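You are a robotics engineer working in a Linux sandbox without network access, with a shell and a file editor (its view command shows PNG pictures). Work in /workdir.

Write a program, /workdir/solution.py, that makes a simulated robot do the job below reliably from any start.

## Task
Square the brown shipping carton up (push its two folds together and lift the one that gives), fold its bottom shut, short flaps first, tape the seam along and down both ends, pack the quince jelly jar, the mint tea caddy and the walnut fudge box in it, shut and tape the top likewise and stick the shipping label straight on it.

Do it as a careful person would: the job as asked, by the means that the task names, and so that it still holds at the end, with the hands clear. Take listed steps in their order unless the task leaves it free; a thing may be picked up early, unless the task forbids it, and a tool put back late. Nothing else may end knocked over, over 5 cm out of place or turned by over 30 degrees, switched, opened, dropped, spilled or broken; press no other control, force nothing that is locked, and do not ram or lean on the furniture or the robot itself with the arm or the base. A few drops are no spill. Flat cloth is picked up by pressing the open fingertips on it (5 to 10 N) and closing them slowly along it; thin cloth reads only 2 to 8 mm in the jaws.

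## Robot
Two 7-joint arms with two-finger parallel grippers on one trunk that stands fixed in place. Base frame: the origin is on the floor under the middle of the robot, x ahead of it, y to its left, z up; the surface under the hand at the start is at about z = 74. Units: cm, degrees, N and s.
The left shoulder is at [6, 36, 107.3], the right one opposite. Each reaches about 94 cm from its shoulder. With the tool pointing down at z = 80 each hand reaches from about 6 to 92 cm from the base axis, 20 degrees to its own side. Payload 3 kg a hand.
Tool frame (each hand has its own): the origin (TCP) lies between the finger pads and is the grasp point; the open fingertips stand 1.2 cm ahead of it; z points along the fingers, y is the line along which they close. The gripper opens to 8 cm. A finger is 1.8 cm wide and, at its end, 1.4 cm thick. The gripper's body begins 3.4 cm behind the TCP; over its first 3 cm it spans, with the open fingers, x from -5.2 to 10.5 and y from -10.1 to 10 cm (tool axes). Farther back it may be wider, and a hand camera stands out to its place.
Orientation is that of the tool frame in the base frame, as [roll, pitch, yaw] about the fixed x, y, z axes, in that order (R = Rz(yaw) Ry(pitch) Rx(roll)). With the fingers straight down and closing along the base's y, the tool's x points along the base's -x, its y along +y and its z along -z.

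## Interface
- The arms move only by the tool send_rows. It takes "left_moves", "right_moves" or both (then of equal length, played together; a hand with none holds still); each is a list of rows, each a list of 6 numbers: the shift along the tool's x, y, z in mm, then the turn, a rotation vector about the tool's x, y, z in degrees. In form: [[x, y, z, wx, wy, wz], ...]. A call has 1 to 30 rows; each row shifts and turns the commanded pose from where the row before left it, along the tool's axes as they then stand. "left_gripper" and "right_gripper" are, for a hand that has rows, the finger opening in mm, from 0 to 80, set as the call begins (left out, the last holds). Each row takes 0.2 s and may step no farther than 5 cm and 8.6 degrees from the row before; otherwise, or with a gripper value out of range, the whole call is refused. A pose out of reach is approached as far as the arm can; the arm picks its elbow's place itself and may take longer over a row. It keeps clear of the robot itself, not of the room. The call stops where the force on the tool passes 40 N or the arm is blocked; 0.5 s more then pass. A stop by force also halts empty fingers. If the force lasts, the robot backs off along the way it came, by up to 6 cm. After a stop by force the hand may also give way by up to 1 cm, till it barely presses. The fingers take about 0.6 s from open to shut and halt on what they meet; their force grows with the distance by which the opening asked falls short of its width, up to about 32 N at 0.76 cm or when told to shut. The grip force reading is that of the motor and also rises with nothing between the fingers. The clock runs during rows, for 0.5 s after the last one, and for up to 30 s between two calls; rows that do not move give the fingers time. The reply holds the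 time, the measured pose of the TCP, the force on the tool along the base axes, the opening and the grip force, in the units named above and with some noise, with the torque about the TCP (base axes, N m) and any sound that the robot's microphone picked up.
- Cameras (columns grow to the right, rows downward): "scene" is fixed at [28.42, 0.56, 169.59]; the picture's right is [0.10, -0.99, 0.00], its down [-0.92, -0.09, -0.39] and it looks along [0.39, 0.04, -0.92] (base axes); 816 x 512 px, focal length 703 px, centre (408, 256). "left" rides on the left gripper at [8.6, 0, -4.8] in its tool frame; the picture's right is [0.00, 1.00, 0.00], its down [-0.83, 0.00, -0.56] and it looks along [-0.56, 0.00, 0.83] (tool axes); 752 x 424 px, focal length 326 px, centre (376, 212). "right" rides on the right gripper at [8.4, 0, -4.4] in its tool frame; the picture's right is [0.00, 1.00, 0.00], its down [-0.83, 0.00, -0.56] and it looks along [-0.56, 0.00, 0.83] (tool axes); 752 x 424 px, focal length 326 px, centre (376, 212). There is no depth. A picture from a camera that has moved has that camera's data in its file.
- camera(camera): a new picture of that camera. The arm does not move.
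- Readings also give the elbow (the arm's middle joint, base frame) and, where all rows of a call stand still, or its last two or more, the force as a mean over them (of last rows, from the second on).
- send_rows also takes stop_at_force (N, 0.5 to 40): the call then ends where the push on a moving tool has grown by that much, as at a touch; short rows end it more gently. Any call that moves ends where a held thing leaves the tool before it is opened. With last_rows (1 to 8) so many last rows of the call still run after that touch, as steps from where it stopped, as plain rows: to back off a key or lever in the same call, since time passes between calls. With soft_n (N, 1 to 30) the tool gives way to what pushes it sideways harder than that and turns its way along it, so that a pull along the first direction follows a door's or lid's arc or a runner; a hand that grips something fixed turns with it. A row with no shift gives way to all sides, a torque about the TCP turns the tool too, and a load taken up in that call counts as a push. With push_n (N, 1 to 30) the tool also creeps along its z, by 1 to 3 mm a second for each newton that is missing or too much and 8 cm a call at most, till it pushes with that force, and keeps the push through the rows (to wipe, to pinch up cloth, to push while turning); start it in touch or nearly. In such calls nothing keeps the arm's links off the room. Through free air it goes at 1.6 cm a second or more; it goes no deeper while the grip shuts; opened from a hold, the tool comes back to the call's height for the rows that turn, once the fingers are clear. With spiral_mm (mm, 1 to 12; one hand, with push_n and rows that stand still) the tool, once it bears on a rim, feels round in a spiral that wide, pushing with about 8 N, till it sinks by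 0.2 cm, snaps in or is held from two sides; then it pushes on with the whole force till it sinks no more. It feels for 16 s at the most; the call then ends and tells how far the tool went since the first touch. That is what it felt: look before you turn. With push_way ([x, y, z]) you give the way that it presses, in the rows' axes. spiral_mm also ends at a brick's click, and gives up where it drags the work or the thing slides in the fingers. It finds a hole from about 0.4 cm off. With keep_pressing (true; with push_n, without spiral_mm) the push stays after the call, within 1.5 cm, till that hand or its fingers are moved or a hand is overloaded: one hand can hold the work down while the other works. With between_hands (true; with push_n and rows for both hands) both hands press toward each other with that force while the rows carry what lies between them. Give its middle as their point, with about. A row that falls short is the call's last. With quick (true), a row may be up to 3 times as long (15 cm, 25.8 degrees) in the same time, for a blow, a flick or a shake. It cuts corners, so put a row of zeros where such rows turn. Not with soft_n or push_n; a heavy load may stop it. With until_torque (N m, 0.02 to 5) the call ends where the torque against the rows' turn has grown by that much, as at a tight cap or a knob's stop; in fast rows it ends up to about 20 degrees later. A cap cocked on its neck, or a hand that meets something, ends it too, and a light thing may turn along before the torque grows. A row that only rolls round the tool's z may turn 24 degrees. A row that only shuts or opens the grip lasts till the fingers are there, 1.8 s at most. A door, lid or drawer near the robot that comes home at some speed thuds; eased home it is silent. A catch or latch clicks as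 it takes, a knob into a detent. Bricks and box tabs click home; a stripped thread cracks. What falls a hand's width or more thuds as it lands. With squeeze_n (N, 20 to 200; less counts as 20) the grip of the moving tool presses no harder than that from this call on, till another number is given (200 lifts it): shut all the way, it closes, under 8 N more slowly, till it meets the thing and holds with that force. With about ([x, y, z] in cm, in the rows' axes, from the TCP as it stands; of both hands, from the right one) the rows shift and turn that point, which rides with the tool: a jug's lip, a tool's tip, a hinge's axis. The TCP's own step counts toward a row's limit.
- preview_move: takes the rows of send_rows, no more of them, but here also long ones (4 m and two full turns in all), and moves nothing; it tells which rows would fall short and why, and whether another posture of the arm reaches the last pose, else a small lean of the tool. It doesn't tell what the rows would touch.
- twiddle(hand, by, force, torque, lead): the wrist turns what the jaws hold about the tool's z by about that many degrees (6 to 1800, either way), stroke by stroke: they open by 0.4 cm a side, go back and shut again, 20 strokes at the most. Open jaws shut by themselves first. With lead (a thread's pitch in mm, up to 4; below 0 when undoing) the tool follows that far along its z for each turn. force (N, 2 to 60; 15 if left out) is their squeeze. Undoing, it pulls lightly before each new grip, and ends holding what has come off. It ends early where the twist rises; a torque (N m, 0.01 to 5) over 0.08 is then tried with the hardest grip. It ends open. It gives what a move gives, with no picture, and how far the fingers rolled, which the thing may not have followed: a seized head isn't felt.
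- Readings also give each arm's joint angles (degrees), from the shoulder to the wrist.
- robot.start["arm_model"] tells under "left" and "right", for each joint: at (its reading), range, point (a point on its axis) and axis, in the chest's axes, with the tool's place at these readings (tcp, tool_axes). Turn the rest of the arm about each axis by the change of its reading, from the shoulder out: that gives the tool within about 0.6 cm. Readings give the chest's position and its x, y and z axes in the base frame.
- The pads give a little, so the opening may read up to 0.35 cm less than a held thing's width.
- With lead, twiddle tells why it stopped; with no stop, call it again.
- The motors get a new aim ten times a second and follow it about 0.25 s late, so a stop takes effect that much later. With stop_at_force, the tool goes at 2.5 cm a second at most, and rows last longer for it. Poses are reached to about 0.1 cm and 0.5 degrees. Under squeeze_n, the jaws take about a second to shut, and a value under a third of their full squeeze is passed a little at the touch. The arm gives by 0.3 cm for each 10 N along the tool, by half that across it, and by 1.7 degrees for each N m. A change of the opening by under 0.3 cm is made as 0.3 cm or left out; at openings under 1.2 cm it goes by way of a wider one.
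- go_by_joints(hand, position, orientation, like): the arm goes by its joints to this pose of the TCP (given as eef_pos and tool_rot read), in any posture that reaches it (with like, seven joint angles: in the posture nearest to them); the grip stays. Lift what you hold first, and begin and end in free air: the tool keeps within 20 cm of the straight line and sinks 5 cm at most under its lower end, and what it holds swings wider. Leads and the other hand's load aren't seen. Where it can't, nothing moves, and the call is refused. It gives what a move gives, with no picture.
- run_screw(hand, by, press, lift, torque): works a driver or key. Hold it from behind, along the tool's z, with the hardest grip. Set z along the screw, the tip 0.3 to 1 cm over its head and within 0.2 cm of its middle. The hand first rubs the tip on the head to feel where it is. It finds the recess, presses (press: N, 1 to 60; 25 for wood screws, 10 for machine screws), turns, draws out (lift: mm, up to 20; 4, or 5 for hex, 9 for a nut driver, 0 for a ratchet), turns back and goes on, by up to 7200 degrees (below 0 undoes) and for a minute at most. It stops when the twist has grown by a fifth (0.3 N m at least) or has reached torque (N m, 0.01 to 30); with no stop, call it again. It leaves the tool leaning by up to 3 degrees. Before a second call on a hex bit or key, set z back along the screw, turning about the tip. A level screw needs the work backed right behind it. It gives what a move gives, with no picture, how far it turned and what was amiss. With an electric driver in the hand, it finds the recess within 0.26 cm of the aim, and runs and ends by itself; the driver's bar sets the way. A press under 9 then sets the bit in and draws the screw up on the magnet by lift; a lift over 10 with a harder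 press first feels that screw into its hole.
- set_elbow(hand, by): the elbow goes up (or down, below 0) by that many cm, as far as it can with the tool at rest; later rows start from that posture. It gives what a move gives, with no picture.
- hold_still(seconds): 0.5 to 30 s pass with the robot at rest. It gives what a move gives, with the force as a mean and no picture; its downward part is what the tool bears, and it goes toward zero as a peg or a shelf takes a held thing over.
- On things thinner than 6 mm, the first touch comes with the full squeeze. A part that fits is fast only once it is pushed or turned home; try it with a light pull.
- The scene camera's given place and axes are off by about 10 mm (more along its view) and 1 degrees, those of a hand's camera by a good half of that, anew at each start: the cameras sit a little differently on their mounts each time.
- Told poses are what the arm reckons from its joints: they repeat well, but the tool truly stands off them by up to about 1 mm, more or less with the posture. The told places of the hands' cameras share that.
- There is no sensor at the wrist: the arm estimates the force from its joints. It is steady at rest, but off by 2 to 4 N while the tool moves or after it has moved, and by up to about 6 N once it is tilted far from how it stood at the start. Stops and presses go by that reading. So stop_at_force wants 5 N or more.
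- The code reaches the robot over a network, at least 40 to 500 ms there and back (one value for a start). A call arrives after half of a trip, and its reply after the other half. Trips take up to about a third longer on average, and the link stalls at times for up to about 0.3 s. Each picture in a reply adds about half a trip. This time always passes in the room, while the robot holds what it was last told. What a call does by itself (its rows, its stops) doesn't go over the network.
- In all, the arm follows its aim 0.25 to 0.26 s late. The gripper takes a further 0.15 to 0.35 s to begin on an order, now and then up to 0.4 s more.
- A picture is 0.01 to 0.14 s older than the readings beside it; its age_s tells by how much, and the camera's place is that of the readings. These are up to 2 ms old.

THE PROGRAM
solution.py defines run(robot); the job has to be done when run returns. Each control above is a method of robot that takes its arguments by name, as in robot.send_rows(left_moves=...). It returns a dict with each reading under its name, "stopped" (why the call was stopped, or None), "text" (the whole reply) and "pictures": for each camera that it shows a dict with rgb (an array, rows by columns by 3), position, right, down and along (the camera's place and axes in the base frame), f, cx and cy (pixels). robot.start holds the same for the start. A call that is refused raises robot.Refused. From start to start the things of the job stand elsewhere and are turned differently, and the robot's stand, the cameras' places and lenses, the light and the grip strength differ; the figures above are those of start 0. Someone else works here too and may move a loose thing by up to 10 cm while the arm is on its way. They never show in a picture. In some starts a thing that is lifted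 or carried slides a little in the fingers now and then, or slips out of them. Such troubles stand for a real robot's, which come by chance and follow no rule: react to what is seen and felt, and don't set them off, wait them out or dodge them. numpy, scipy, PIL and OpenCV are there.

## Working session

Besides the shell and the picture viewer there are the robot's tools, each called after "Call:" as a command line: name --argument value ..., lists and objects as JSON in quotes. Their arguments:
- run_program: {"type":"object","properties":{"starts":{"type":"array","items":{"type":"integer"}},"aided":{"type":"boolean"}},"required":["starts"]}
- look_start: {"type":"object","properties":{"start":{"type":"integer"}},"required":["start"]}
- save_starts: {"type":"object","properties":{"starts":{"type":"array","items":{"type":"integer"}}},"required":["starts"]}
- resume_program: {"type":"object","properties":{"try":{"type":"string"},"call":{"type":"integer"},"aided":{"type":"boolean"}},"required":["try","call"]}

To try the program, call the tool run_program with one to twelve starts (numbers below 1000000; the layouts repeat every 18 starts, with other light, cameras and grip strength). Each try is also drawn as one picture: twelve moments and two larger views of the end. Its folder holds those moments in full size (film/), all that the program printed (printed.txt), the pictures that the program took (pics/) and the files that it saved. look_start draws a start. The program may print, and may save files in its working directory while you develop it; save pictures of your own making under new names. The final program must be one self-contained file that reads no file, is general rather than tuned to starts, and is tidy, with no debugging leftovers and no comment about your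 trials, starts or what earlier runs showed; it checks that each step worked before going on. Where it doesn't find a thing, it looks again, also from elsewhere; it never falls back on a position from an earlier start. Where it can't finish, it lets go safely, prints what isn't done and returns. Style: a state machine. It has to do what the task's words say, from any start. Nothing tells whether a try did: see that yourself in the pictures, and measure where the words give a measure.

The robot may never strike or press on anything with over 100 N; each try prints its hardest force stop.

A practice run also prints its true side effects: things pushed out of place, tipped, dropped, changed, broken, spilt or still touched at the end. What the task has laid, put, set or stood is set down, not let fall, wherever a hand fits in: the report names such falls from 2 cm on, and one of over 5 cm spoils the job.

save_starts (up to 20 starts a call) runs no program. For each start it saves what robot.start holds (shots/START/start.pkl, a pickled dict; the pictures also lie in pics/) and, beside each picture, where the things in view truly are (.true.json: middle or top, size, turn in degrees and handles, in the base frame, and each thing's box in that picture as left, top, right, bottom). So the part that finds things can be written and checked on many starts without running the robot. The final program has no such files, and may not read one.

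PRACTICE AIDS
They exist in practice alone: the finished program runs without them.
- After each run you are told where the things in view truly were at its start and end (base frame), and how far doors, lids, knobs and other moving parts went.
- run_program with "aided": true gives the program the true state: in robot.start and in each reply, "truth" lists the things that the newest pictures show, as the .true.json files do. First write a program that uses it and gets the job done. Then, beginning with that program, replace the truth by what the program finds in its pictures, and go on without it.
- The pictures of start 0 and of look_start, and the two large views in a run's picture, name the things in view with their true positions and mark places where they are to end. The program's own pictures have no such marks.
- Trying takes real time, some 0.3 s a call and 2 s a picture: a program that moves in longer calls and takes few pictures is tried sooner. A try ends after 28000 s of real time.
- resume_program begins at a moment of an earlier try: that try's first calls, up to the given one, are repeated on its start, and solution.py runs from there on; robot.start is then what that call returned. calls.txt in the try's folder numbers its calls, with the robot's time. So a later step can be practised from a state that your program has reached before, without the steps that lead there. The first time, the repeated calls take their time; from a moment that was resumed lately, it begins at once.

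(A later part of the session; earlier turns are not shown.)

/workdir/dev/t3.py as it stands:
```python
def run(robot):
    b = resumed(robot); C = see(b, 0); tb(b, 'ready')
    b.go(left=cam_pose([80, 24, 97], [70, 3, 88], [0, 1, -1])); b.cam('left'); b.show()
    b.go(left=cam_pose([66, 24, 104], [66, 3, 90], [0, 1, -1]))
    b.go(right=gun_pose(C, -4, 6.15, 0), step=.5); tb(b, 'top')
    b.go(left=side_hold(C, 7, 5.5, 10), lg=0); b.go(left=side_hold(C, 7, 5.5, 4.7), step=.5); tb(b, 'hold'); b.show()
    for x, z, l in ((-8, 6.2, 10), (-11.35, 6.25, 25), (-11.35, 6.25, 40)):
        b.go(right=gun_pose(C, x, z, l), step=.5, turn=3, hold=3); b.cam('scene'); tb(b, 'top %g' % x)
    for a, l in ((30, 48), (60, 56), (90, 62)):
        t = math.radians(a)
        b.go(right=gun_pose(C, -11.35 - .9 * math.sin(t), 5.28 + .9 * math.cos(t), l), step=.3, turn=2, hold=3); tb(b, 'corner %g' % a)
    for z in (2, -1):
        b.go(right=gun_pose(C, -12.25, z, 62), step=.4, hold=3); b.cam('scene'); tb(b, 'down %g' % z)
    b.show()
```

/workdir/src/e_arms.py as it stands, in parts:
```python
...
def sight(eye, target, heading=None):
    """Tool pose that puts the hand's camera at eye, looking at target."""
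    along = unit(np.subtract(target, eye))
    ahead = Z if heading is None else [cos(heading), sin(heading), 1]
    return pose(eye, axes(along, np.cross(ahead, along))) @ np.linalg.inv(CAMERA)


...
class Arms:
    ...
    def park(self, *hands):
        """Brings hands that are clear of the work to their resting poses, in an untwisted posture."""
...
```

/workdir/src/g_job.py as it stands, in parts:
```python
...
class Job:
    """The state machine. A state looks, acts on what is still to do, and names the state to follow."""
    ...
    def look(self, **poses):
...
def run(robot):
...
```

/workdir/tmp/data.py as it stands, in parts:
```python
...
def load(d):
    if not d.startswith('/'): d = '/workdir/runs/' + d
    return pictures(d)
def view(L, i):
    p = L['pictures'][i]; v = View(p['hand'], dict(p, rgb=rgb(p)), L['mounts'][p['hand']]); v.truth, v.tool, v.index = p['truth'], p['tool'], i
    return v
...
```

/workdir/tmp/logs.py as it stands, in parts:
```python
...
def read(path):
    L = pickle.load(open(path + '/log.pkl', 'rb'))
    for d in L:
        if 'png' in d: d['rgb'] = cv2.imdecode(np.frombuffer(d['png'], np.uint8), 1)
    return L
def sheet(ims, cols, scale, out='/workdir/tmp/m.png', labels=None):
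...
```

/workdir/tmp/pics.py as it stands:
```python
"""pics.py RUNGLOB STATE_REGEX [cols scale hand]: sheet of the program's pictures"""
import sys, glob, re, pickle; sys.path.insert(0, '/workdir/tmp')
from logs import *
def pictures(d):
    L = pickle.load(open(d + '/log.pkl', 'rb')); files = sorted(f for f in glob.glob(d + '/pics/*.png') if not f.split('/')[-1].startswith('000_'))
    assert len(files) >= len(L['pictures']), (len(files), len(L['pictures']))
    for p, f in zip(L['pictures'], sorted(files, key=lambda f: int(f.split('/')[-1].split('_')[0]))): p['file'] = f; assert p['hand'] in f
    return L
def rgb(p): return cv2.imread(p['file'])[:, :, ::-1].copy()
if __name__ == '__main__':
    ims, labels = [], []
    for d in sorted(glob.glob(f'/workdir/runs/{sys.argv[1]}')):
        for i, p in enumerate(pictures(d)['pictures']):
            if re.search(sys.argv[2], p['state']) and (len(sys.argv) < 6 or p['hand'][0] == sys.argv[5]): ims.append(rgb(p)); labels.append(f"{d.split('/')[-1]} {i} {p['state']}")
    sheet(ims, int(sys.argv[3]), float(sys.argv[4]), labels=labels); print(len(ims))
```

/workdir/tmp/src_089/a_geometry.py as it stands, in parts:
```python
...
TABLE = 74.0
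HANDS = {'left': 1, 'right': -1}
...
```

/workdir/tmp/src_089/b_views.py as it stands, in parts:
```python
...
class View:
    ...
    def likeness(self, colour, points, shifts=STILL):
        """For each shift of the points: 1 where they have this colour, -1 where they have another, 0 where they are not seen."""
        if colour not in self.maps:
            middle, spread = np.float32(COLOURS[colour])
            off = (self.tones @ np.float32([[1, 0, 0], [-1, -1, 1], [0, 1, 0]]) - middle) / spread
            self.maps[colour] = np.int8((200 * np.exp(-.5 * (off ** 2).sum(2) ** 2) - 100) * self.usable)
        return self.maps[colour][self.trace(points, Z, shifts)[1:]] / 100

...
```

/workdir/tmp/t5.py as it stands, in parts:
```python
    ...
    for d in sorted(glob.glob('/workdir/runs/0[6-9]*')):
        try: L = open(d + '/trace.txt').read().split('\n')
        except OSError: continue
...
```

View /workdir/runs/098_start85/film.png

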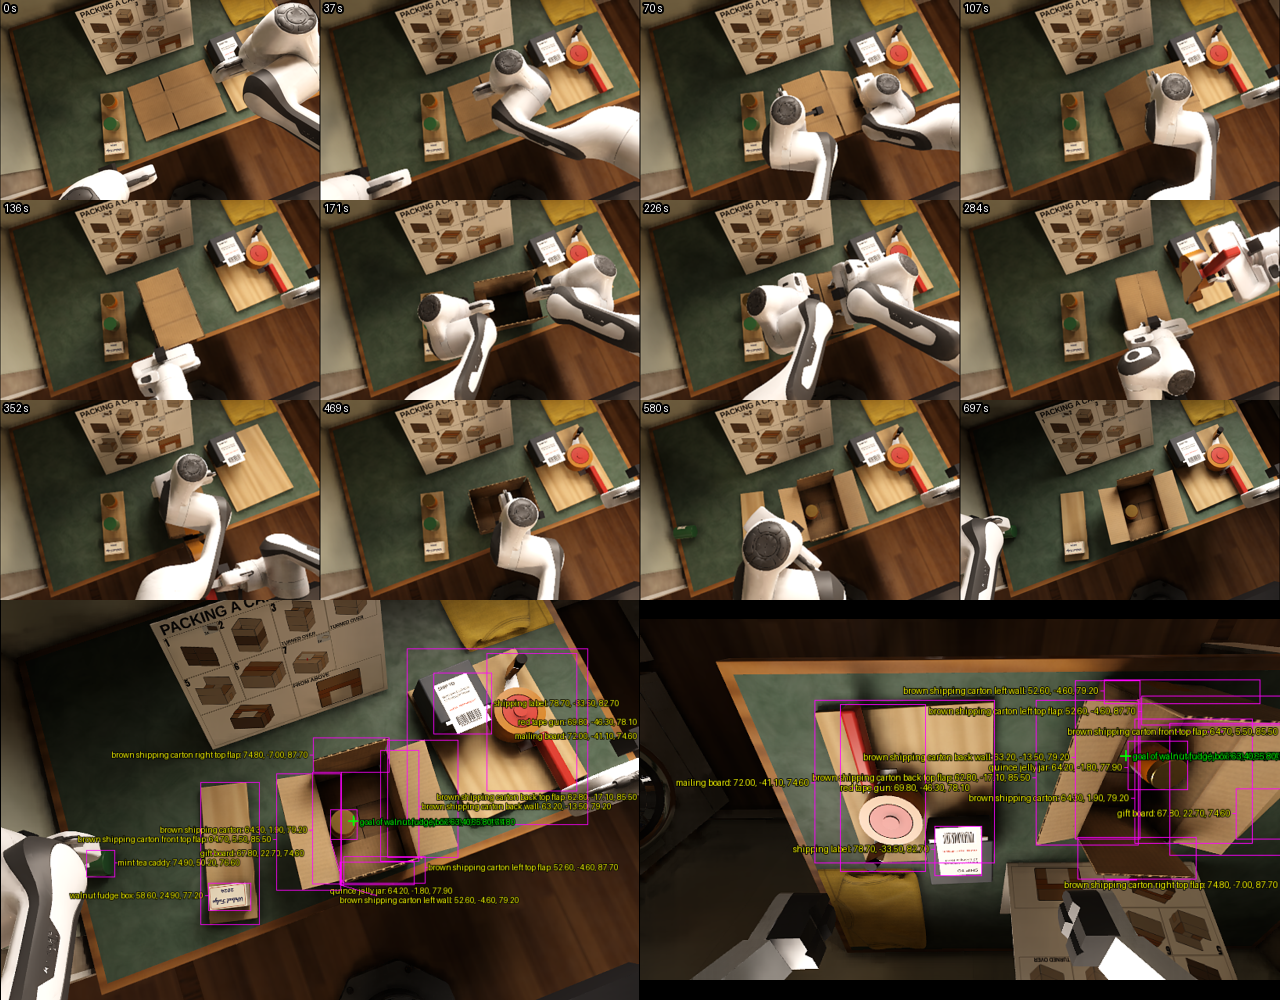

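```bash
cd /workdir && grep -H "held thing left" runs/*/trace.txt | grep -v SETBACK | sed 's#runs/##; s#/trace.txt##' | cut -c1-170 | sed 's/q[-0-9,]* e[-0-9]*//; s/STOP stopped in//' | cut -c1-140; ls runs | wc -l
```

```text
069_start21: #228 574s pick_gift:928  L 73.2,30.0,88.3 F-0,-1,-1 w3.21   row 6 (left hand): the held thing left the tool; the comm
070_start30: #236 698s pick_gift:1323  L 73.5,25.7,89.9 F1,-0,-3 w3.15   row 6 (left hand): the held thing left the tool; the co
073_start38: #136 351s return_gun:1344  R 61.9,-20.3,117.3 F-3,1,-1 w0.00  thud  row 5 (right hand): the held thing left the tool
077_start48: #152 422s return_gun:1364  R 58.8,-47.8,81.2 F2,-0,-0 w0.00/17   row 5 (right hand): the held thing left the tool
078_start59: #227 628s pick_gift:1401  L 80.4,26.7,86.1 F-1,-0,1 w3.29/0   row 4 (left hand): the held thing left the tool; the co
080_start76: #213 613s pick_gift:1402  L 54.5,29.9,88.4 F-1,2,1 w4.35/0   row 4 (left hand): the held thing left the tool; the 
086_start1007: #220 581s put_gift:1414  L 72.0,23.9,100.3 F1,-0,-0 w1.06/0  thud  row 7 (left hand): the held thing left the tool; 
094_start1007: #224 607s put_gift:1828  L 75.2,54.5,85.8 F0,-0,-2 w0.00/5   row 4 (left hand): the held thing left the tool; th
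098_start77: #218 598s pick_gift:1476  L 71.4,23.8,92.7 F1,2,0 w3.92/0   row 6 (left hand): the held thing left the tool; the com
098_start80: #310 862s take_gun:1347  R 60.5,-42.3,84.2 F1,-0,1 w0.00/27   row 7 (right hand): the held thing left the tool; the c
098_start85: #214 564s pick_gift:1476  L 67.9,22.6,100.3 F-1,-2,0 w4.76/0  thud thud  row 10 (left hand): the held thing left the
173
```

View /workdir/runs/098_start77/film.png

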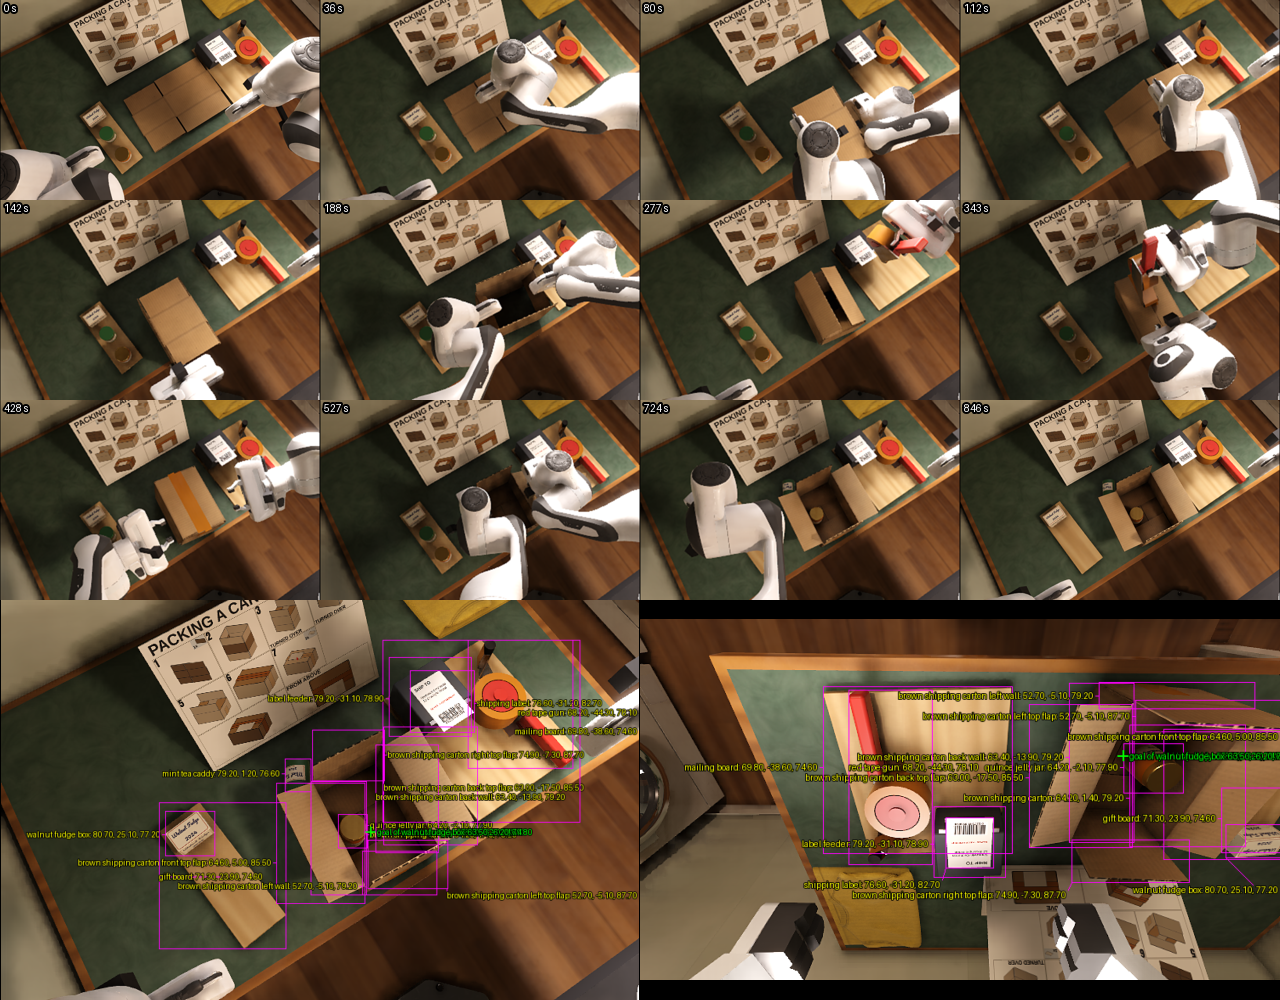

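```bash
cd /workdir && for r in 069_start21 070_start30 078_start59 080_start76 086_start1007 098_start77; do echo "== $r"; grep -n "held thing left" runs/$r/trace.txt | head -1 | cut -d: -f1 > /tmp/n; n=$(cat /tmp/n); awk -v n=$n 'NR>=n-7 && NR<=n+32' runs/$r/trace.txt | grep -E "> (jar|caddy|fudge)|left the tool;" | grep -v SETB | cut -c1-110 | head -6; done; grep -n "seek_gift 0" -A34 runs/098_start77/trace.txt | grep -E ">|==" | cut -c1-150
```

```text
== 069_start21
   > fudge 73.5,28.5 y-173
 #228 574s pick_gift:928  L 73.2,30.0,88.3 F-0,-1,-1 w3.21 q2,35,4,96,-10,50,-70 e34 STOP stopped in row 6 (le
   > fudge 73.2,31.1 y-171
   > fudge 73.2,31.1 y-171
== 070_start30
   > caddy 65.4,-4.5,73.3 y0.8 sh1.00 col0.87  TRUE 65.2,-4.4 y-179.0 t0
   > fudge 73.6,24.1,74.0 y2.1 sh1.00 col0.93  TRUE 73.6,24.3 y-178.0 t0
 #236 698s pick_gift:1323  L 73.5,25.7,89.9 F1,-0,-3 w3.15 q-1,36,13,94,-15,53,-69 e35 STOP stopped in row 6 (
   > fudge 74.7,27.0,74.0 y11.3 sh0.95 col0.83  TRUE 74.7,27.1 y-169.0 t0
   > fudge 74.7,26.9,74.0 y11.3 sh0.98 col0.91  TRUE 74.7,27.1 y-169.0 t0
   > fudge 59.4,-9.0,73.3 y1.6 sh0.98 col0.30  TRUE 59.3,-9.0 y-178.0 t0
== 078_start59
   > caddy 69.7,-5.1,73.3 y-6.0 sh0.94 col0.81
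   > fudge 80.6,25.1,74.0 y7.2 sh1.00 col0.91
 #227 628s pick_gift:1401  L 80.4,26.7,86.1 F-1,-0,1 w3.29/0 q9,51,-1,71,-5,59,-72 e32 STOP stopped in row 4 (
   > fudge 80.3,26.1,74.0 y7.5 sh1.00 col0.89
   > fudge 80.3,26.2,74.0 y7.5 sh1.00 col0.94
   > fudge 62.7,-8.8,73.3 y-6.3 sh1.00 col0.27
== 080_start76
   > jar 54.6,29.8,74.0 y0.0 sh0.94 col0.97
 #213 613s pick_gift:1402  L 54.5,29.9,88.4 F-1,2,1 w4.35/0 q10,10,-1,136,-18,39,-56 e34 STOP stopped in row 4
   > jar 54.4,29.8,74.0 y0.0 sh0.92 col0.98
   > jar 59.9,8.7,73.3 y0.3 sh0.94 col0.79
   > caddy 64.0,31.5,74.0 y0.0 sh0.92 col0.98
== 086_start1007
 #220 581s put_gift:1414  L 72.0,23.9,100.3 F1,-0,-0 w1.06/0 q16,25,-7,94,3,61,-6 e31 thud STOP stopped in row
   > caddy None sh0.28 col0.95  TRUE 79.9,51.1 y84.0 t89
   > caddy None sh0.19 col0.61  TRUE 79.9,51.1 y84.0 t89
   > caddy None sh0.13 col0.71  TRUE 79.9,51.1 y84.0 t89
   > caddy None sh0.15 col0.48  TRUE 79.9,51.1 y84.0 t89
   > caddy None sh0.25 col0.98  TRUE 79.9,51.1 y84.0 t89
== 098_start77
   > jar Thi 64.2,-2.0,73.3 y-5.6 sh0.86 col0.98
   > caddy Thi 71.4,23.9,74.0 y0.0 sh0.89 col0.98
 #218 598s pick_gift:1476  L 71.4,23.8,92.7 F1,2,0 w3.92/0 q22,30,-12,100,8,52,13 e29 STOP stopped in row 6 (l
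   > caddy Thi None sh0.89 col-0.99
   > caddy Top None sh0.31 col0.00
   > caddy Thi None sh0.52 col-0.50
241:== seek_gift 0 after call 224
243-   > carton ST 63.9,-6.3 y-5.6 s93 0,-71,0,-73/90,90,90,90 sh0.80 t1
247-   > caddy Thi None sh0.89 col-0.99
248-   > caddy Top None sh0.31 col0.00
249-   > caddy Thi None sh0.52 col-0.50
250-   > caddy Top None sh0.31 col0.00
254-   > caddy Thi None sh0.46 col0.22
255-   > caddy Top None sh0.34 col0.37
257-== recover 0 after call 238
264-== seek_gift 1 after call 244
266-   > carton ST 63.9,-6.4 y-5.7 s93 -0,-71,0,-72/90,90,90,90 sh0.84 t1
270-   > caddy Thi None sh0.93 col-0.99
271-   > caddy Top None sh0.58 col-1.00
272-   > caddy Thi None sh0.47 col-0.50
273-   > caddy Top None sh0.33 col0.00
```

```bash
cd /workdir && cat tmp/t3.py; cat tmp/data.py | head -60; python3 - <<'E'
import json,glob,collections
c=collections.Counter()
for f in glob.glob('/workdir/shots/*/pics/*.true.json'):
    d=json.load(open(f)); d=d if isinstance(d,list) else d.get('things',d)
    for t in d: c[t['name']]+=1
print(c)
E
```

```text
exec(open('/workdir/tmp/data.py').read())
ims = []
for run in sorted(glob.glob('/workdir/runs/078_start*') + glob.glob('/workdir/runs/080_start*'))[:18]:
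    L = load(run); st = [s for n, s in L['saves'].values() if s['things']][0]; B = st['things']['gift board']
    xs, ys = np.meshgrid(np.arange(110, 40, -.25), np.arange(90, 10, -.25), indexing='ij')
    P = np.stack([xs, ys, 0 * xs + 74], -1); im = np.zeros(P.shape, np.uint8)
    for i in (4, 2, 0, 6):
        v = view(L, i); u = v.project(P); ok = v.free(u.reshape(-1, 2)).reshape(xs.shape) & (local(v.T, P)[..., 2] > 1)
        im[ok] = cv2.remap(v.rgb, np.float32(u), None, cv2.INTER_LINEAR)[ok]
    im = np.uint8(255 * (im / 255) ** .7); p = B[:2, 3] + [0, 17]
    cv2.circle(im, (int((90 - p[1]) * 4), int((110 - p[0]) * 4)), 10, (255, 0, 0), 2); cv2.putText(im, run[-2:] + ' e%.0f' % st['edge'], (5, 20), 0, .6, (255, 255, 0), 2)
    ims.append(cv2.resize(im, None, fx=.8, fy=.8, interpolation=cv2.INTER_AREA))
cv2.imwrite('/workdir/tmp/m.png', np.vstack([np.hstack(ims[k:k + 6]) for k in range(0, 18, 6)])[..., ::-1])
import sys, time, glob, os; sys.path.insert(0, '/workdir/tmp')
from pics import *
for f in sorted(glob.glob('/workdir/src/[a-f]*.py')): exec(compile(open(f).read(), f, 'exec'))
exec(open('/workdir/dev/truth.py').read())
RUNS = sorted(glob.glob('/workdir/runs/067_start*') + glob.glob('/workdir/runs/069_start*'))
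def load(d):
    if not d.startswith('/'): d = '/workdir/runs/' + d
    return pictures(d)
def view(L, i):
    p = L['pictures'][i]; v = View(p['hand'], dict(p, rgb=rgb(p)), L['mounts'][p['hand']]); v.truth, v.tool, v.index = p['truth'], p['tool'], i
    return v
def carton_of(d):
    if d is None: return None
    c = Carton([0, 0], 0, True); vars(c).update(copy.deepcopy(d)); return c
def overlay(v, model, colour=(0, 255, 255), im=None):
    im = np.uint8(255 * (v.rgb / 255) ** .7) if im is None else im
    F = model.frames(); parts, pts, tan = model.edges(F, v.T[:3, 3])
    for u in np.int32(np.round(v.project(in_base(F, parts, pts)))):
        if 0 <= u[0] < 752 and 0 <= u[1] < 424: im[u[1], u[0]] = colour
    return im
def edge_image(v):
    im = np.uint8(255 * (v.rgb / 255) ** .7); im[v.gaps.min(0) == 0] = (255, 255, 255); return im
Counter({'quince jelly jar': 354, 'brown shipping carton inside': 354, 'mint tea caddy': 354, 'walnut fudge box': 354, 'shipping label': 354, 'brown shipping carton back bottom flap': 354, 'brown shipping carton': 351, 'brown shipping carton back wall': 351, 'brown shipping carton front bottom flap': 342, 'brown shipping carton left bottom flap': 336, 'brown shipping carton back top flap': 333, 'gift board': 321, 'label feeder': 312, 'brown shipping carton left wall': 306, 'mailing board': 261, 'red tape gun': 186, 'brown shipping carton front top flap': 135, 'brown shipping carton left top flap': 99, 'brown shipping carton right bottom flap': 66, 'brown shipping carton right wall': 21, 'laundry lamp switch': 18, 'brown shipping carton right top flap': 3})
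```

```bash
cd /workdir && export OMP_NUM_THREADS=1 && python3 - <<'E'
exec(open('/workdir/tmp/data.py').read())
L=load('098_start85')
idx=[i for i,p in enumerate(L['pictures']) if p['state'] in('seek_gift','pick_toppled_gift')]
print(idx)
ims=[np.uint8(255*(rgb(L['pictures'][i])/255)**.6) for i in idx[4:8]]+[np.uint8(255*(rgb(L['pictures'][i])/255)**.6) for i in (0,4)]
sheet(ims,2,1.0,labels=[str(i) for i in idx[4:8]]+['s0','s4'])
E
python3 - <<'E'
import json,glob,collections
for f in sorted(glob.glob('/workdir/shots/*/pics/*.true.json')):
    d=json.load(open(f)); d=d if isinstance(d,list) else d.get('things',d)
    T={t['name']:t for t in d}
    if 'laundry lamp switch' in T and 'shots/10' in f: print(f[15:], T['laundry lamp switch'], T['gift board']['centre'] if 'gift board' in T else None)
E
```

```text
[39, 40, 41, 42, 43, 44, 45, 46]
1011/pics/000_left.true.json {'name': 'laundry lamp switch', 'centre': [64.0, 61.6, 110.1], 'handles': [[64.0, 61.2, 110.1]], 'moves': 'turns', 'axis': [-1.0, 0.0, 0.0], 'pivot': [64.0, 61.9, 110.0], 'now': 12.0, 'shut_open': [-12.0, 12.0]} [64.0, 27.2, 74.6]
1011/pics/000_right.true.json {'name': 'laundry lamp switch', 'centre': [64.0, 61.6, 110.1], 'handles': [[64.0, 61.2, 110.1]], 'moves': 'turns', 'axis': [-1.0, 0.0, 0.0], 'pivot': [64.0, 61.9, 110.0], 'now': 12.0, 'shut_open': [-12.0, 12.0]} [64.0, 27.2, 74.6]
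1011/pics/000_scene.true.json {'name': 'laundry lamp switch', 'centre': [64.0, 61.6, 110.1], 'handles': [[64.0, 61.2, 110.1]], 'moves': 'turns', 'axis': [-1.0, 0.0, 0.0], 'pivot': [64.0, 61.9, 110.0], 'now': 12.0, 'shut_open': [-12.0, 12.0], 'box': [0, 294, 27, 316]} [64.0, 27.2, 74.6]
1013/pics/000_left.true.json {'name': 'laundry lamp switch', 'centre': [69.0, 56.6, 110.1], 'handles': [[69.0, 56.2, 110.1]], 'moves': 'turns', 'axis': [-1.0, 0.0, 0.0], 'pivot': [69.0, 56.9, 110.0], 'now': 12.0, 'shut_open': [-12.0, 12.0]} None
1013/pics/000_right.true.json {'name': 'laundry lamp switch', 'centre': [69.0, 56.6, 110.1], 'handles': [[69.0, 56.2, 110.1]], 'moves': 'turns', 'axis': [-1.0, 0.0, 0.0], 'pivot': [69.0, 56.9, 110.0], 'now': 12.0, 'shut_open': [-12.0, 12.0]} None
1013/pics/000_scene.true.json {'name': 'laundry lamp switch', 'centre': [69.0, 56.6, 110.1], 'handles': [[69.0, 56.2, 110.1]], 'moves': 'turns', 'axis': [-1.0, 0.0, 0.0], 'pivot': [69.0, 56.9, 110.0], 'now': 12.0, 'shut_open': [-12.0, 12.0], 'box': [0, 468, 39, 491]} None
1050/pics/000_left.true.json {'name': 'laundry lamp switch', 'centre': [69.0, 56.6, 110.1], 'handles': [[69.0, 56.2, 110.1]], 'moves': 'turns', 'axis': [-1.0, 0.0, 0.0], 'pivot': [69.0, 56.9, 110.0], 'now': 12.0, 'shut_open': [-12.0, 12.0]} [69.3, 24.3, 74.6]
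1050/pics/000_right.true.json {'name': 'laundry lamp switch', 'centre': [69.0, 56.6, 110.1], 'handles': [[69.0, 56.2, 110.1]], 'moves': 'turns', 'axis': [-1.0, 0.0, 0.0], 'pivot': [69.0, 56.9, 110.0], 'now': 12.0, 'shut_open': [-12.0, 12.0]} [69.3, 24.3, 74.6]
1050/pics/000_scene.true.json {'name': 'laundry lamp switch', 'centre': [69.0, 56.6, 110.1], 'handles': [[69.0, 56.2, 110.1]], 'moves': 'turns', 'axis': [-1.0, 0.0, 0.0], 'pivot': [69.0, 56.9, 110.0], 'now': 12.0, 'shut_open': [-12.0, 12.0], 'box': [51, 474, 85, 494]} [69.3, 24.3, 74.6]
1060/pics/000_left.true.json {'name': 'laundry lamp switch', 'centre': [74.0, 61.6, 110.1], 'handles': [[74.0, 61.2, 110.1]], 'moves': 'turns', 'axis': [-1.0, 0.0, 0.0], 'pivot': [74.0, 61.9, 110.0], 'now': 12.0, 'shut_open': [-12.0, 12.0]} [73.4, 30.2, 74.6]
1060/pics/000_right.true.json {'name': 'laundry lamp switch', 'centre': [74.0, 61.6, 110.1], 'handles': [[74.0, 61.2, 110.1]], 'moves': 'turns', 'axis': [-1.0, 0.0, 0.0], 'pivot': [74.0, 61.9, 110.0], 'now': 12.0, 'shut_open': [-12.0, 12.0]} [73.4, 30.2, 74.6]
1060/pics/000_scene.true.json {'name': 'laundry lamp switch', 'centre': [74.0, 61.6, 110.1], 'handles': [[74.0, 61.2, 110.1]], 'moves': 'turns', 'axis': [-1.0, 0.0, 0.0], 'pivot': [74.0, 61.9, 110.0], 'now': 12.0, 'shut_open': [-12.0, 12.0], 'box': [0, 313, 10, 332]} [73.4, 30.2, 74.6]
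1082/pics/000_left.true.json {'name': 'laundry lamp switch', 'centre': [69.0, 56.6, 110.1], 'handles': [[69.0, 56.2, 110.1]], 'moves': 'turns', 'axis': [-1.0, 0.0, 0.0], 'pivot': [69.0, 56.9, 110.0], 'now': 12.0, 'shut_open': [-12.0, 12.0]} [71.9, 24.6, 74.6]
1082/pics/000_right.true.json {'name': 'laundry lamp switch', 'centre': [69.0, 56.6, 110.1], 'handles': [[69.0, 56.2, 110.1]], 'moves': 'turns', 'axis': [-1.0, 0.0, 0.0], 'pivot': [69.0, 56.9, 110.0], 'now': 12.0, 'shut_open': [-12.0, 12.0]} [71.9, 24.6, 74.6]
1082/pics/000_scene.true.json {'name': 'laundry lamp switch', 'centre': [69.0, 56.6, 110.1], 'handles': [[69.0, 56.2, 110.1]], 'moves': 'turns', 'axis': [-1.0, 0.0, 0.0], 'pivot': [69.0, 56.9, 110.0], 'now': 12.0, 'shut_open': [-12.0, 12.0], 'box': [0, 283, 22, 303]} [71.9, 24.6, 74.6]
1099/pics/000_left.true.json {'name': 'laundry lamp switch', 'centre': [69.0, 56.6, 110.1], 'handles': [[69.0, 56.2, 110.1]], 'moves': 'turns', 'axis': [-1.0, 0.0, 0.0], 'pivot': [69.0, 56.9, 110.0], 'now': 12.0, 'shut_open': [-12.0, 12.0]} [68.3, 22.7, 74.6]
1099/pics/000_right.true.json {'name': 'laundry lamp switch', 'centre': [69.0, 56.6, 110.1], 'handles': [[69.0, 56.2, 110.1]], 'moves': 'turns', 'axis': [-1.0, 0.0, 0.0], 'pivot': [69.0, 56.9, 110.0], 'now': 12.0, 'shut_open': [-12.0, 12.0]} [68.3, 22.7, 74.6]
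1099/pics/000_scene.true.json {'name': 'laundry lamp switch', 'centre': [69.0, 56.6, 110.1], 'handles': [[69.0, 56.2, 110.1]], 'moves': 'turns', 'axis': [-1.0, 0.0, 0.0], 'pivot': [69.0, 56.9, 110.0], 'now': 12.0, 'shut_open': [-12.0, 12.0], 'box': [181, 69, 196, 89]} [68.3, 22.7, 74.6]
```

View /workdir/tmp/m.png

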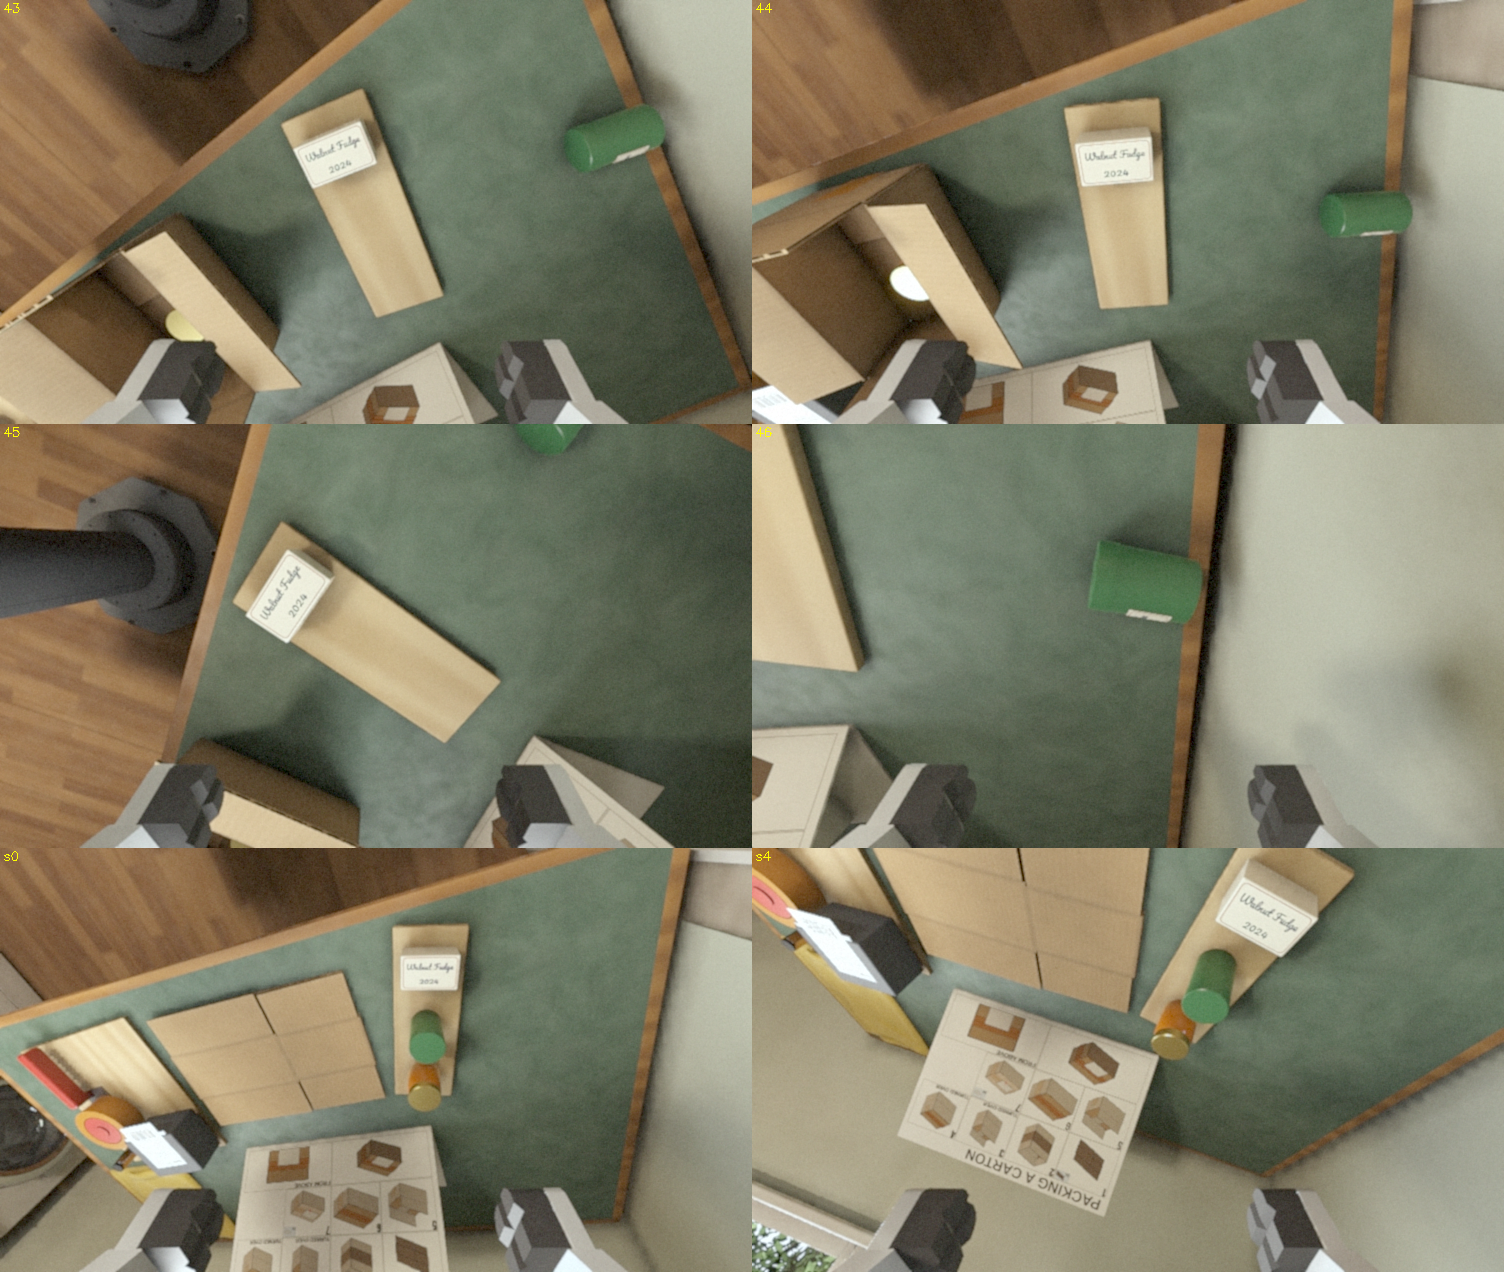

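```bash
cd /workdir && cat > dev/wall.py <<'E'

def survey(self):
    self.arms.park(*HANDS); seen = {}
    for eye, target in (([50, 15, 118], [70, 57, 105]), ([45, 38, 120], [90, 50, 110]), ([50, 20, 115], [100, 0, 85])):
        v, = self.look(left=sight(eye, target))
        seen.update({t['name']: t for t in v.truth})
    for n, t in seen.items():
        if 'carton' not in n: print(n, {k: t[k] for k in ('centre', 'size', 'pivot') if k in t})
    self.arms.park(*HANDS)
Job.survey = survey
E
python3 build.py shadow dev/wall.py
```

```text
shadow 1826 lines
```

Call:
run_program --starts '[85]' --aided true

```text
start 85: the program ran to its end; ended at 15 s after 10 calls; force stops 0; side effects: none; picture: runs/099_start85/film.png
truly, at the start (base frame, cm): brown shipping carton middle [69.2, 1.5, 74.2], turned -90.0 degrees; quince jelly jar middle [77.0, 20.5, 78.7], turned 76.0 degrees; brown shipping carton inside top [64.7, 1.5, 81.8], turned -90.0 degrees; mint tea caddy middle [67.8, 22.7, 78.9], turned 77.0 degrees; walnut fudge box middle [58.6, 24.9, 77.2], turned 76.0 degrees; shipping label middle [78.7, -33.5, 82.7], turned -87.0 degrees; brown shipping carton back wall middle [69.2, -13.5, 75.1], turned to 178.0 degrees (shut 90.0, open 0.0); brown shipping carton back bottom flap middle [60.3, -13.5, 75.1], turned to 0.0 degrees (shut 90.0, open 0.0); label feeder middle [81.3, -33.4, 78.9], turned -87.0 degrees; brown shipping carton back top flap middle [78.1, -13.5, 75.1], turned to 0.0 degrees (shut 90.0, open 0.0); mailing board middle [72.0, -41.1, 74.6], turned -87.0 degrees; red tape gun middle [70.8, -46.3, 78.1], turned 3.0 degrees; brown shipping carton left bottom flap middle [60.7, 5.0, 74.8], turned to 0.0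 degrees (shut 90.0, open 0.0); gift board middle [67.8, 22.7, 74.6], turned 76.0 degrees; brown shipping carton front bottom flap middle [60.3, 1.5, 74.2], turned to 0.0 degrees (shut 90.0, open 0.0); brown shipping carton left wall middle [69.2, 5.0, 74.8], turned to 2.0 degrees (shut 90.0, open 0.0)
truly, at the end (base frame, cm): brown shipping carton middle [69.2, 1.5, 74.2], turned -90.0 degrees; quince jelly jar middle [77.0, 20.5, 78.7], turned 76.0 degrees; brown shipping carton inside top [64.7, 1.5, 81.8], turned -90.0 degrees; mint tea caddy middle [67.8, 22.7, 78.9], turned 77.0 degrees; walnut fudge box middle [58.6, 24.9, 77.2], turned 76.0 degrees; shipping label middle [78.7, -33.5, 82.7], turned -87.0 degrees; red tape gun middle [70.8, -46.3, 78.1], turned 3.0 degrees; gift board middle [67.8, 22.7, 74.6], turned 76.0 degrees; brown shipping carton right bottom flap middle [60.7, -17.0, 74.4], turned to -0.0 degrees (shut 90.0, open 0.0); mailing board middle [72.0, -41.1, 74.6], turned -87.0 degrees; brown shipping carton back bottom flap middle [60.3, -13.5, 75.1], turned to 0.0 degrees (shut 90.0, open 0.0)
truly, parts that move: brown shipping carton back wall turns from 90 (shut) to 0 (open) degrees: 178 at the start, 178 to 178 on the way, 178 at the end; brown shipping carton back bottom flap turns from 90 (shut) to 0 (open) degrees: 0 at the start, 0 to 0 on the way, 0 at the end; brown shipping carton back top flap turns from 90 (shut) to 0 (open) degrees: 0 at the start, 0 to 0 on the way, 0 at the end; brown shipping carton left bottom flap turns from 90 (shut) to 0 (open) degrees: 0 at the start, 0 to 0 on the way, 0 at the end; brown shipping carton front bottom flap turns from 90 (shut) to 0 (open) degrees: 0 at the start, 0 to 0 on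 the way, 0 at the end; brown shipping carton left wall turns from 90 (shut) to 0 (open) degrees: 2 at the start, 2 to 2 on the way, 2 at the end; laundry lamp switch turns from -12 (shut) to 12 (open) degrees: 12 at the start, 12 to 12 on the way, 12 at the end; breaker panel door turns from 0 (shut) to 100 (open) degrees: 0 at the start, 0 to 0 on the way, 0 at the end
quince jelly jar {'centre': [77.0, 20.5, 78.7], 'size': [5.4, 5.4, 7.1]}
mint tea caddy {'centre': [67.8, 22.7, 78.9], 'size': [5.2, 5.2, 7.5]}
walnut fudge box {'centre': [58.6, 24.9, 77.2], 'size': [7.5, 4.6, 4.0]}
shipping label {'centre': [78.7, -33.5, 82.7], 'size': [7.6, 11.4, 0.0]}
laundry lamp switch {'centre': [69.0, 56.6, 110.1], 'pivot': [69.0, 56.9, 110.0]}
red tape gun {'centre': [70.8, -46.3, 78.1], 'size': [30.7, 12.5, 5.8]}
mailing board {'centre': [72.0, -41.1, 74.6], 'size': [27.5, 33.0, 1.2]}
breaker panel door {'centre': [87.8, 48.4, 146.0], 'pivot': [103.0, 48.2, 125.0]}
gift board {'centre': [67.8, 22.7, 74.6], 'size': [10.0, 29.0, 1.2]}
Not done: squaring the carton, shutting the bottom, taping the bottom, packing the gifts, shutting the top, taping the top, sticking the label on. Last trouble: None.
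```

```bash
cd /workdir && export OMP_NUM_THREADS=1 && python3 - <<'E'
exec(open('/workdir/tmp/data.py').read())
L=load('099_start85')
ims=[np.uint8(255*(rgb(p)/255)**.6) for p in L['pictures']]
sheet(ims,3,.7,labels=['a','b','c'])
E
```

```text
Traceback (most recent call last):
  File "<stdin>", line 2, in <module>
  File "<string>", line 8, in load
  File "/workdir/tmp/pics.py", line 5, in pictures
    L = pickle.load(open(d + '/log.pkl', 'rb')); files = sorted(f for f in glob.glob(d + '/pics/*.png') if not f.split('/')[-1].startswith('000_'))
                    ~~~~^^^^^^^^^^^^^^^^^^^^^^
FileNotFoundError: [Errno 2] No such file or directory: '/workdir/runs/099_start85/log.pkl'
```

View /workdir/tmp/m.png

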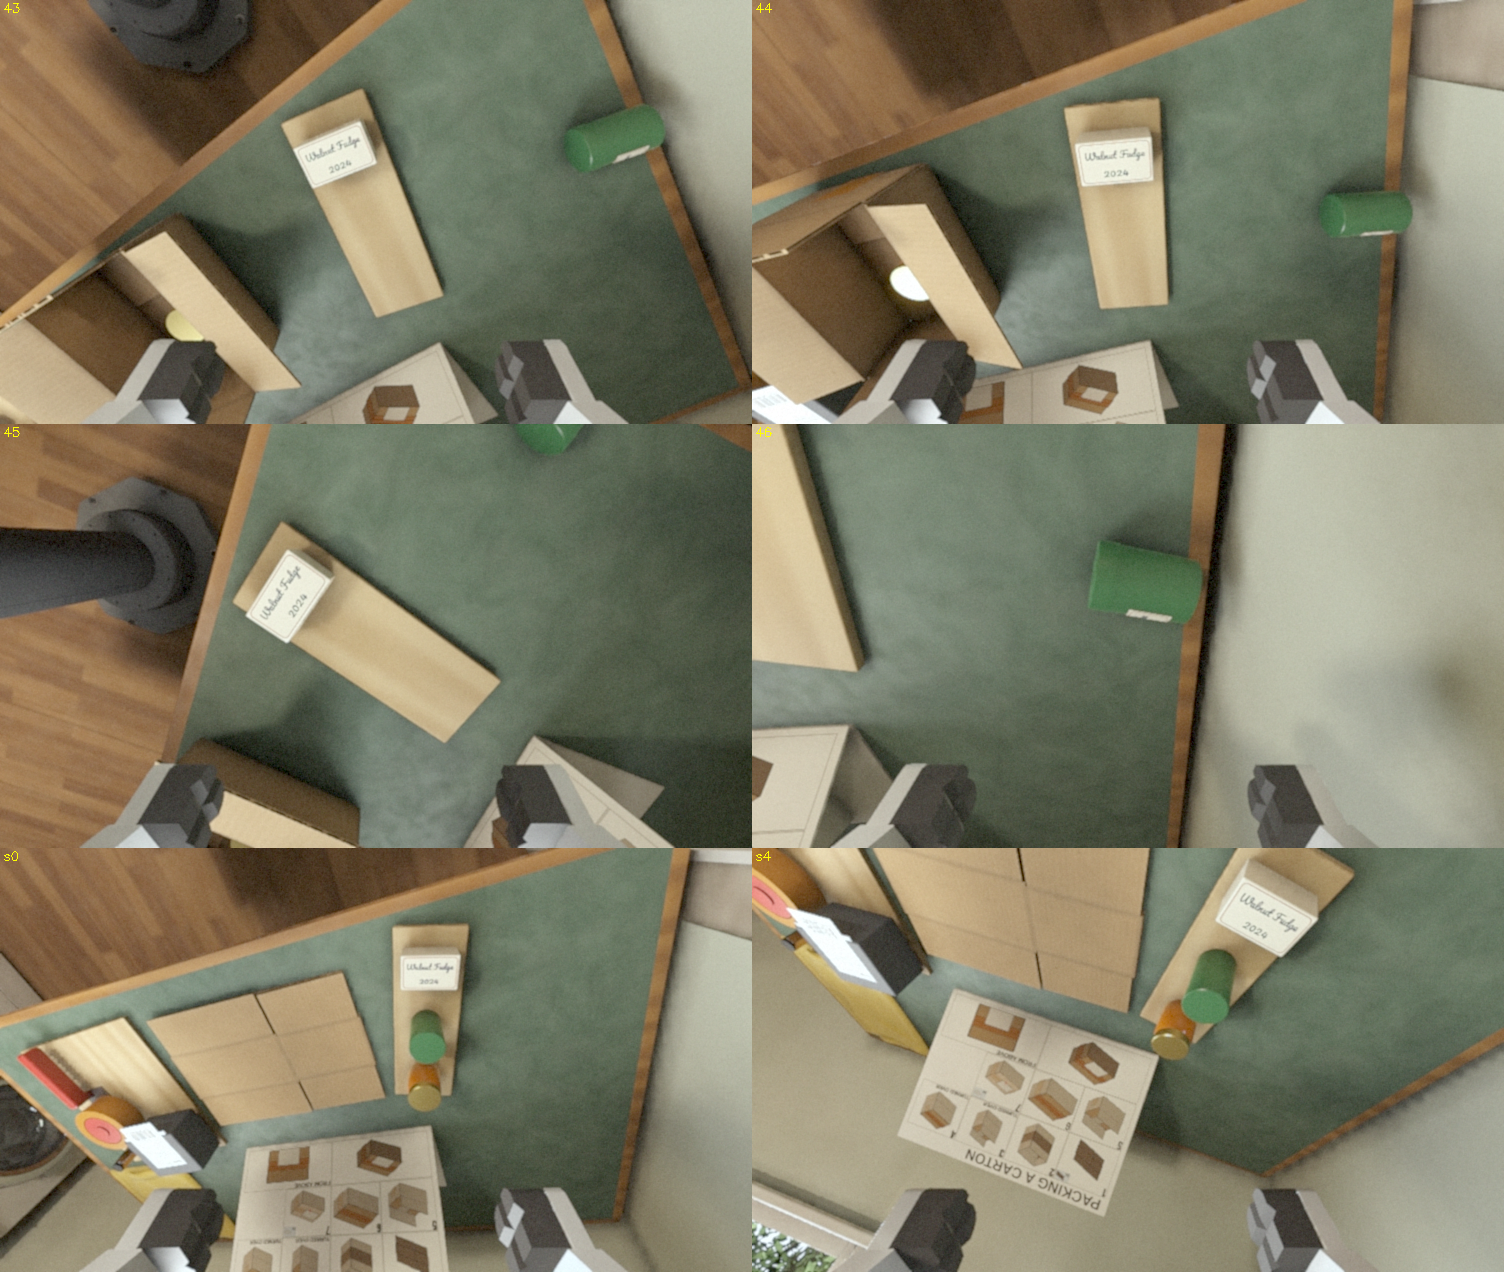

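```bash
cd /workdir && python3 - <<'E'
import cv2,glob,numpy as np
fs=[f for f in sorted(glob.glob('runs/099_start85/pics/*.png')) if '000_' not in f]
cv2.imwrite('tmp/m.png',cv2.resize(np.hstack([np.uint8(255*(cv2.imread(f)/255)**.6) for f in fs[:2]]),None,fx=.7,fy=.7,interpolation=cv2.INTER_AREA))
E
```

```text
(no output)
```

View /workdir/tmp/m.png

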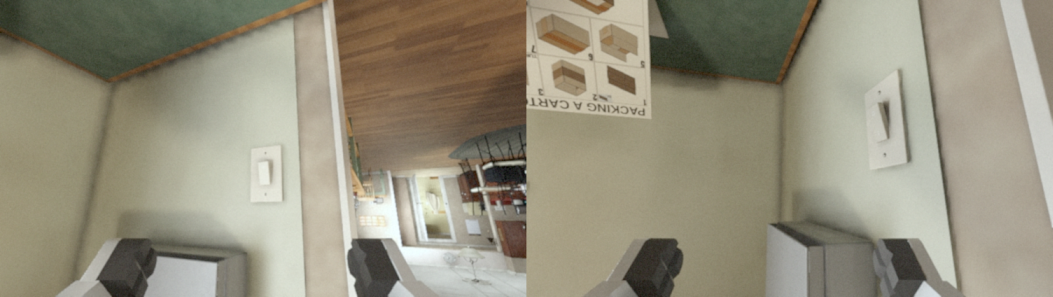

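```bash
cd /workdir && export OMP_NUM_THREADS=1 && cp -r src tmp/src_098 && cat > tmp/w1.py <<'E'
exec(open('/workdir/tmp/data.py').read())
from multiprocessing import Pool
def fe(views, start, inward):
    steps = np.arange(0, 45, .25)
    rows = np.array([start + step * inward + aside * np.cross(inward, Z) for step in steps for aside in range(-20, 21, 2)])
    mat = sum(view.likeness('mat', rows) for view in views).reshape(len(steps), -1).mean(1)
    rise = np.convolve(mat, np.repeat([1, -1], 10), 'valid'); k = rise.argmax(); r2 = rise.copy(); r2[max(0,k-14):k+14] = -99
    return start + steps[k + 10] * inward, rise.max(), r2.max()
def one(run):
    try: L = load(run); st = [s for n, s in L['saves'].values() if s['things']][0]
    except Exception as e: return None
    if L['pictures'][0]['state'] != 'survey' or len(L['pictures']) < 8 or L['pictures'][7]['state'] != 'survey': return None
    V = [view(L, i) for i in range(8)]
    p, r, r2 = fe(V, np.array([78, 85, TABLE]), -Y); q, s, s2 = fe(V, np.array([30, 0, TABLE]), X)
    return run[14:], p[1], r, r2, st['things']['gift board'][1, 3], q[0], s
R = [r for r in Pool(8).map(one, sorted(glob.glob('/workdir/runs/0[7-9]*'))) if r]
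print(len(R)); A = np.array([r[1:] for r in R])
print('side', np.unique(A[:,0], return_counts=True)); print('rise', np.percentile(A[:,1], [0,5,50]), 'second', np.percentile(A[:,2]/A[:,1], [50,95,100]))
print('side-board', np.percentile(A[:,0]-A[:,3],[0,5,50,95,100])); print('near rise', A[:,5].min())
E
python3 tmp/w1.py; nproc
```

```text
61
side (array([48.5 , 48.75, 49.  , 53.25, 53.5 , 53.75, 54.  , 58.25, 58.5 ,
       58.75, 59.  , 63.  , 63.25, 63.5 , 63.75, 64.  , 68.5 , 69.  ]), array([ 1,  4,  1,  1,  6, 18,  4,  1,  4,  5,  2,  1,  1,  3,  3,  2,  2,
        2]))
rise [26.49857143 37.90190476 66.88809524] second [0.05080967 0.15737183 0.17886151]
side-board [28.17561527 28.35328968 29.87569876 32.33709726 32.57324363]
near rise 65.7904761904762
1
```

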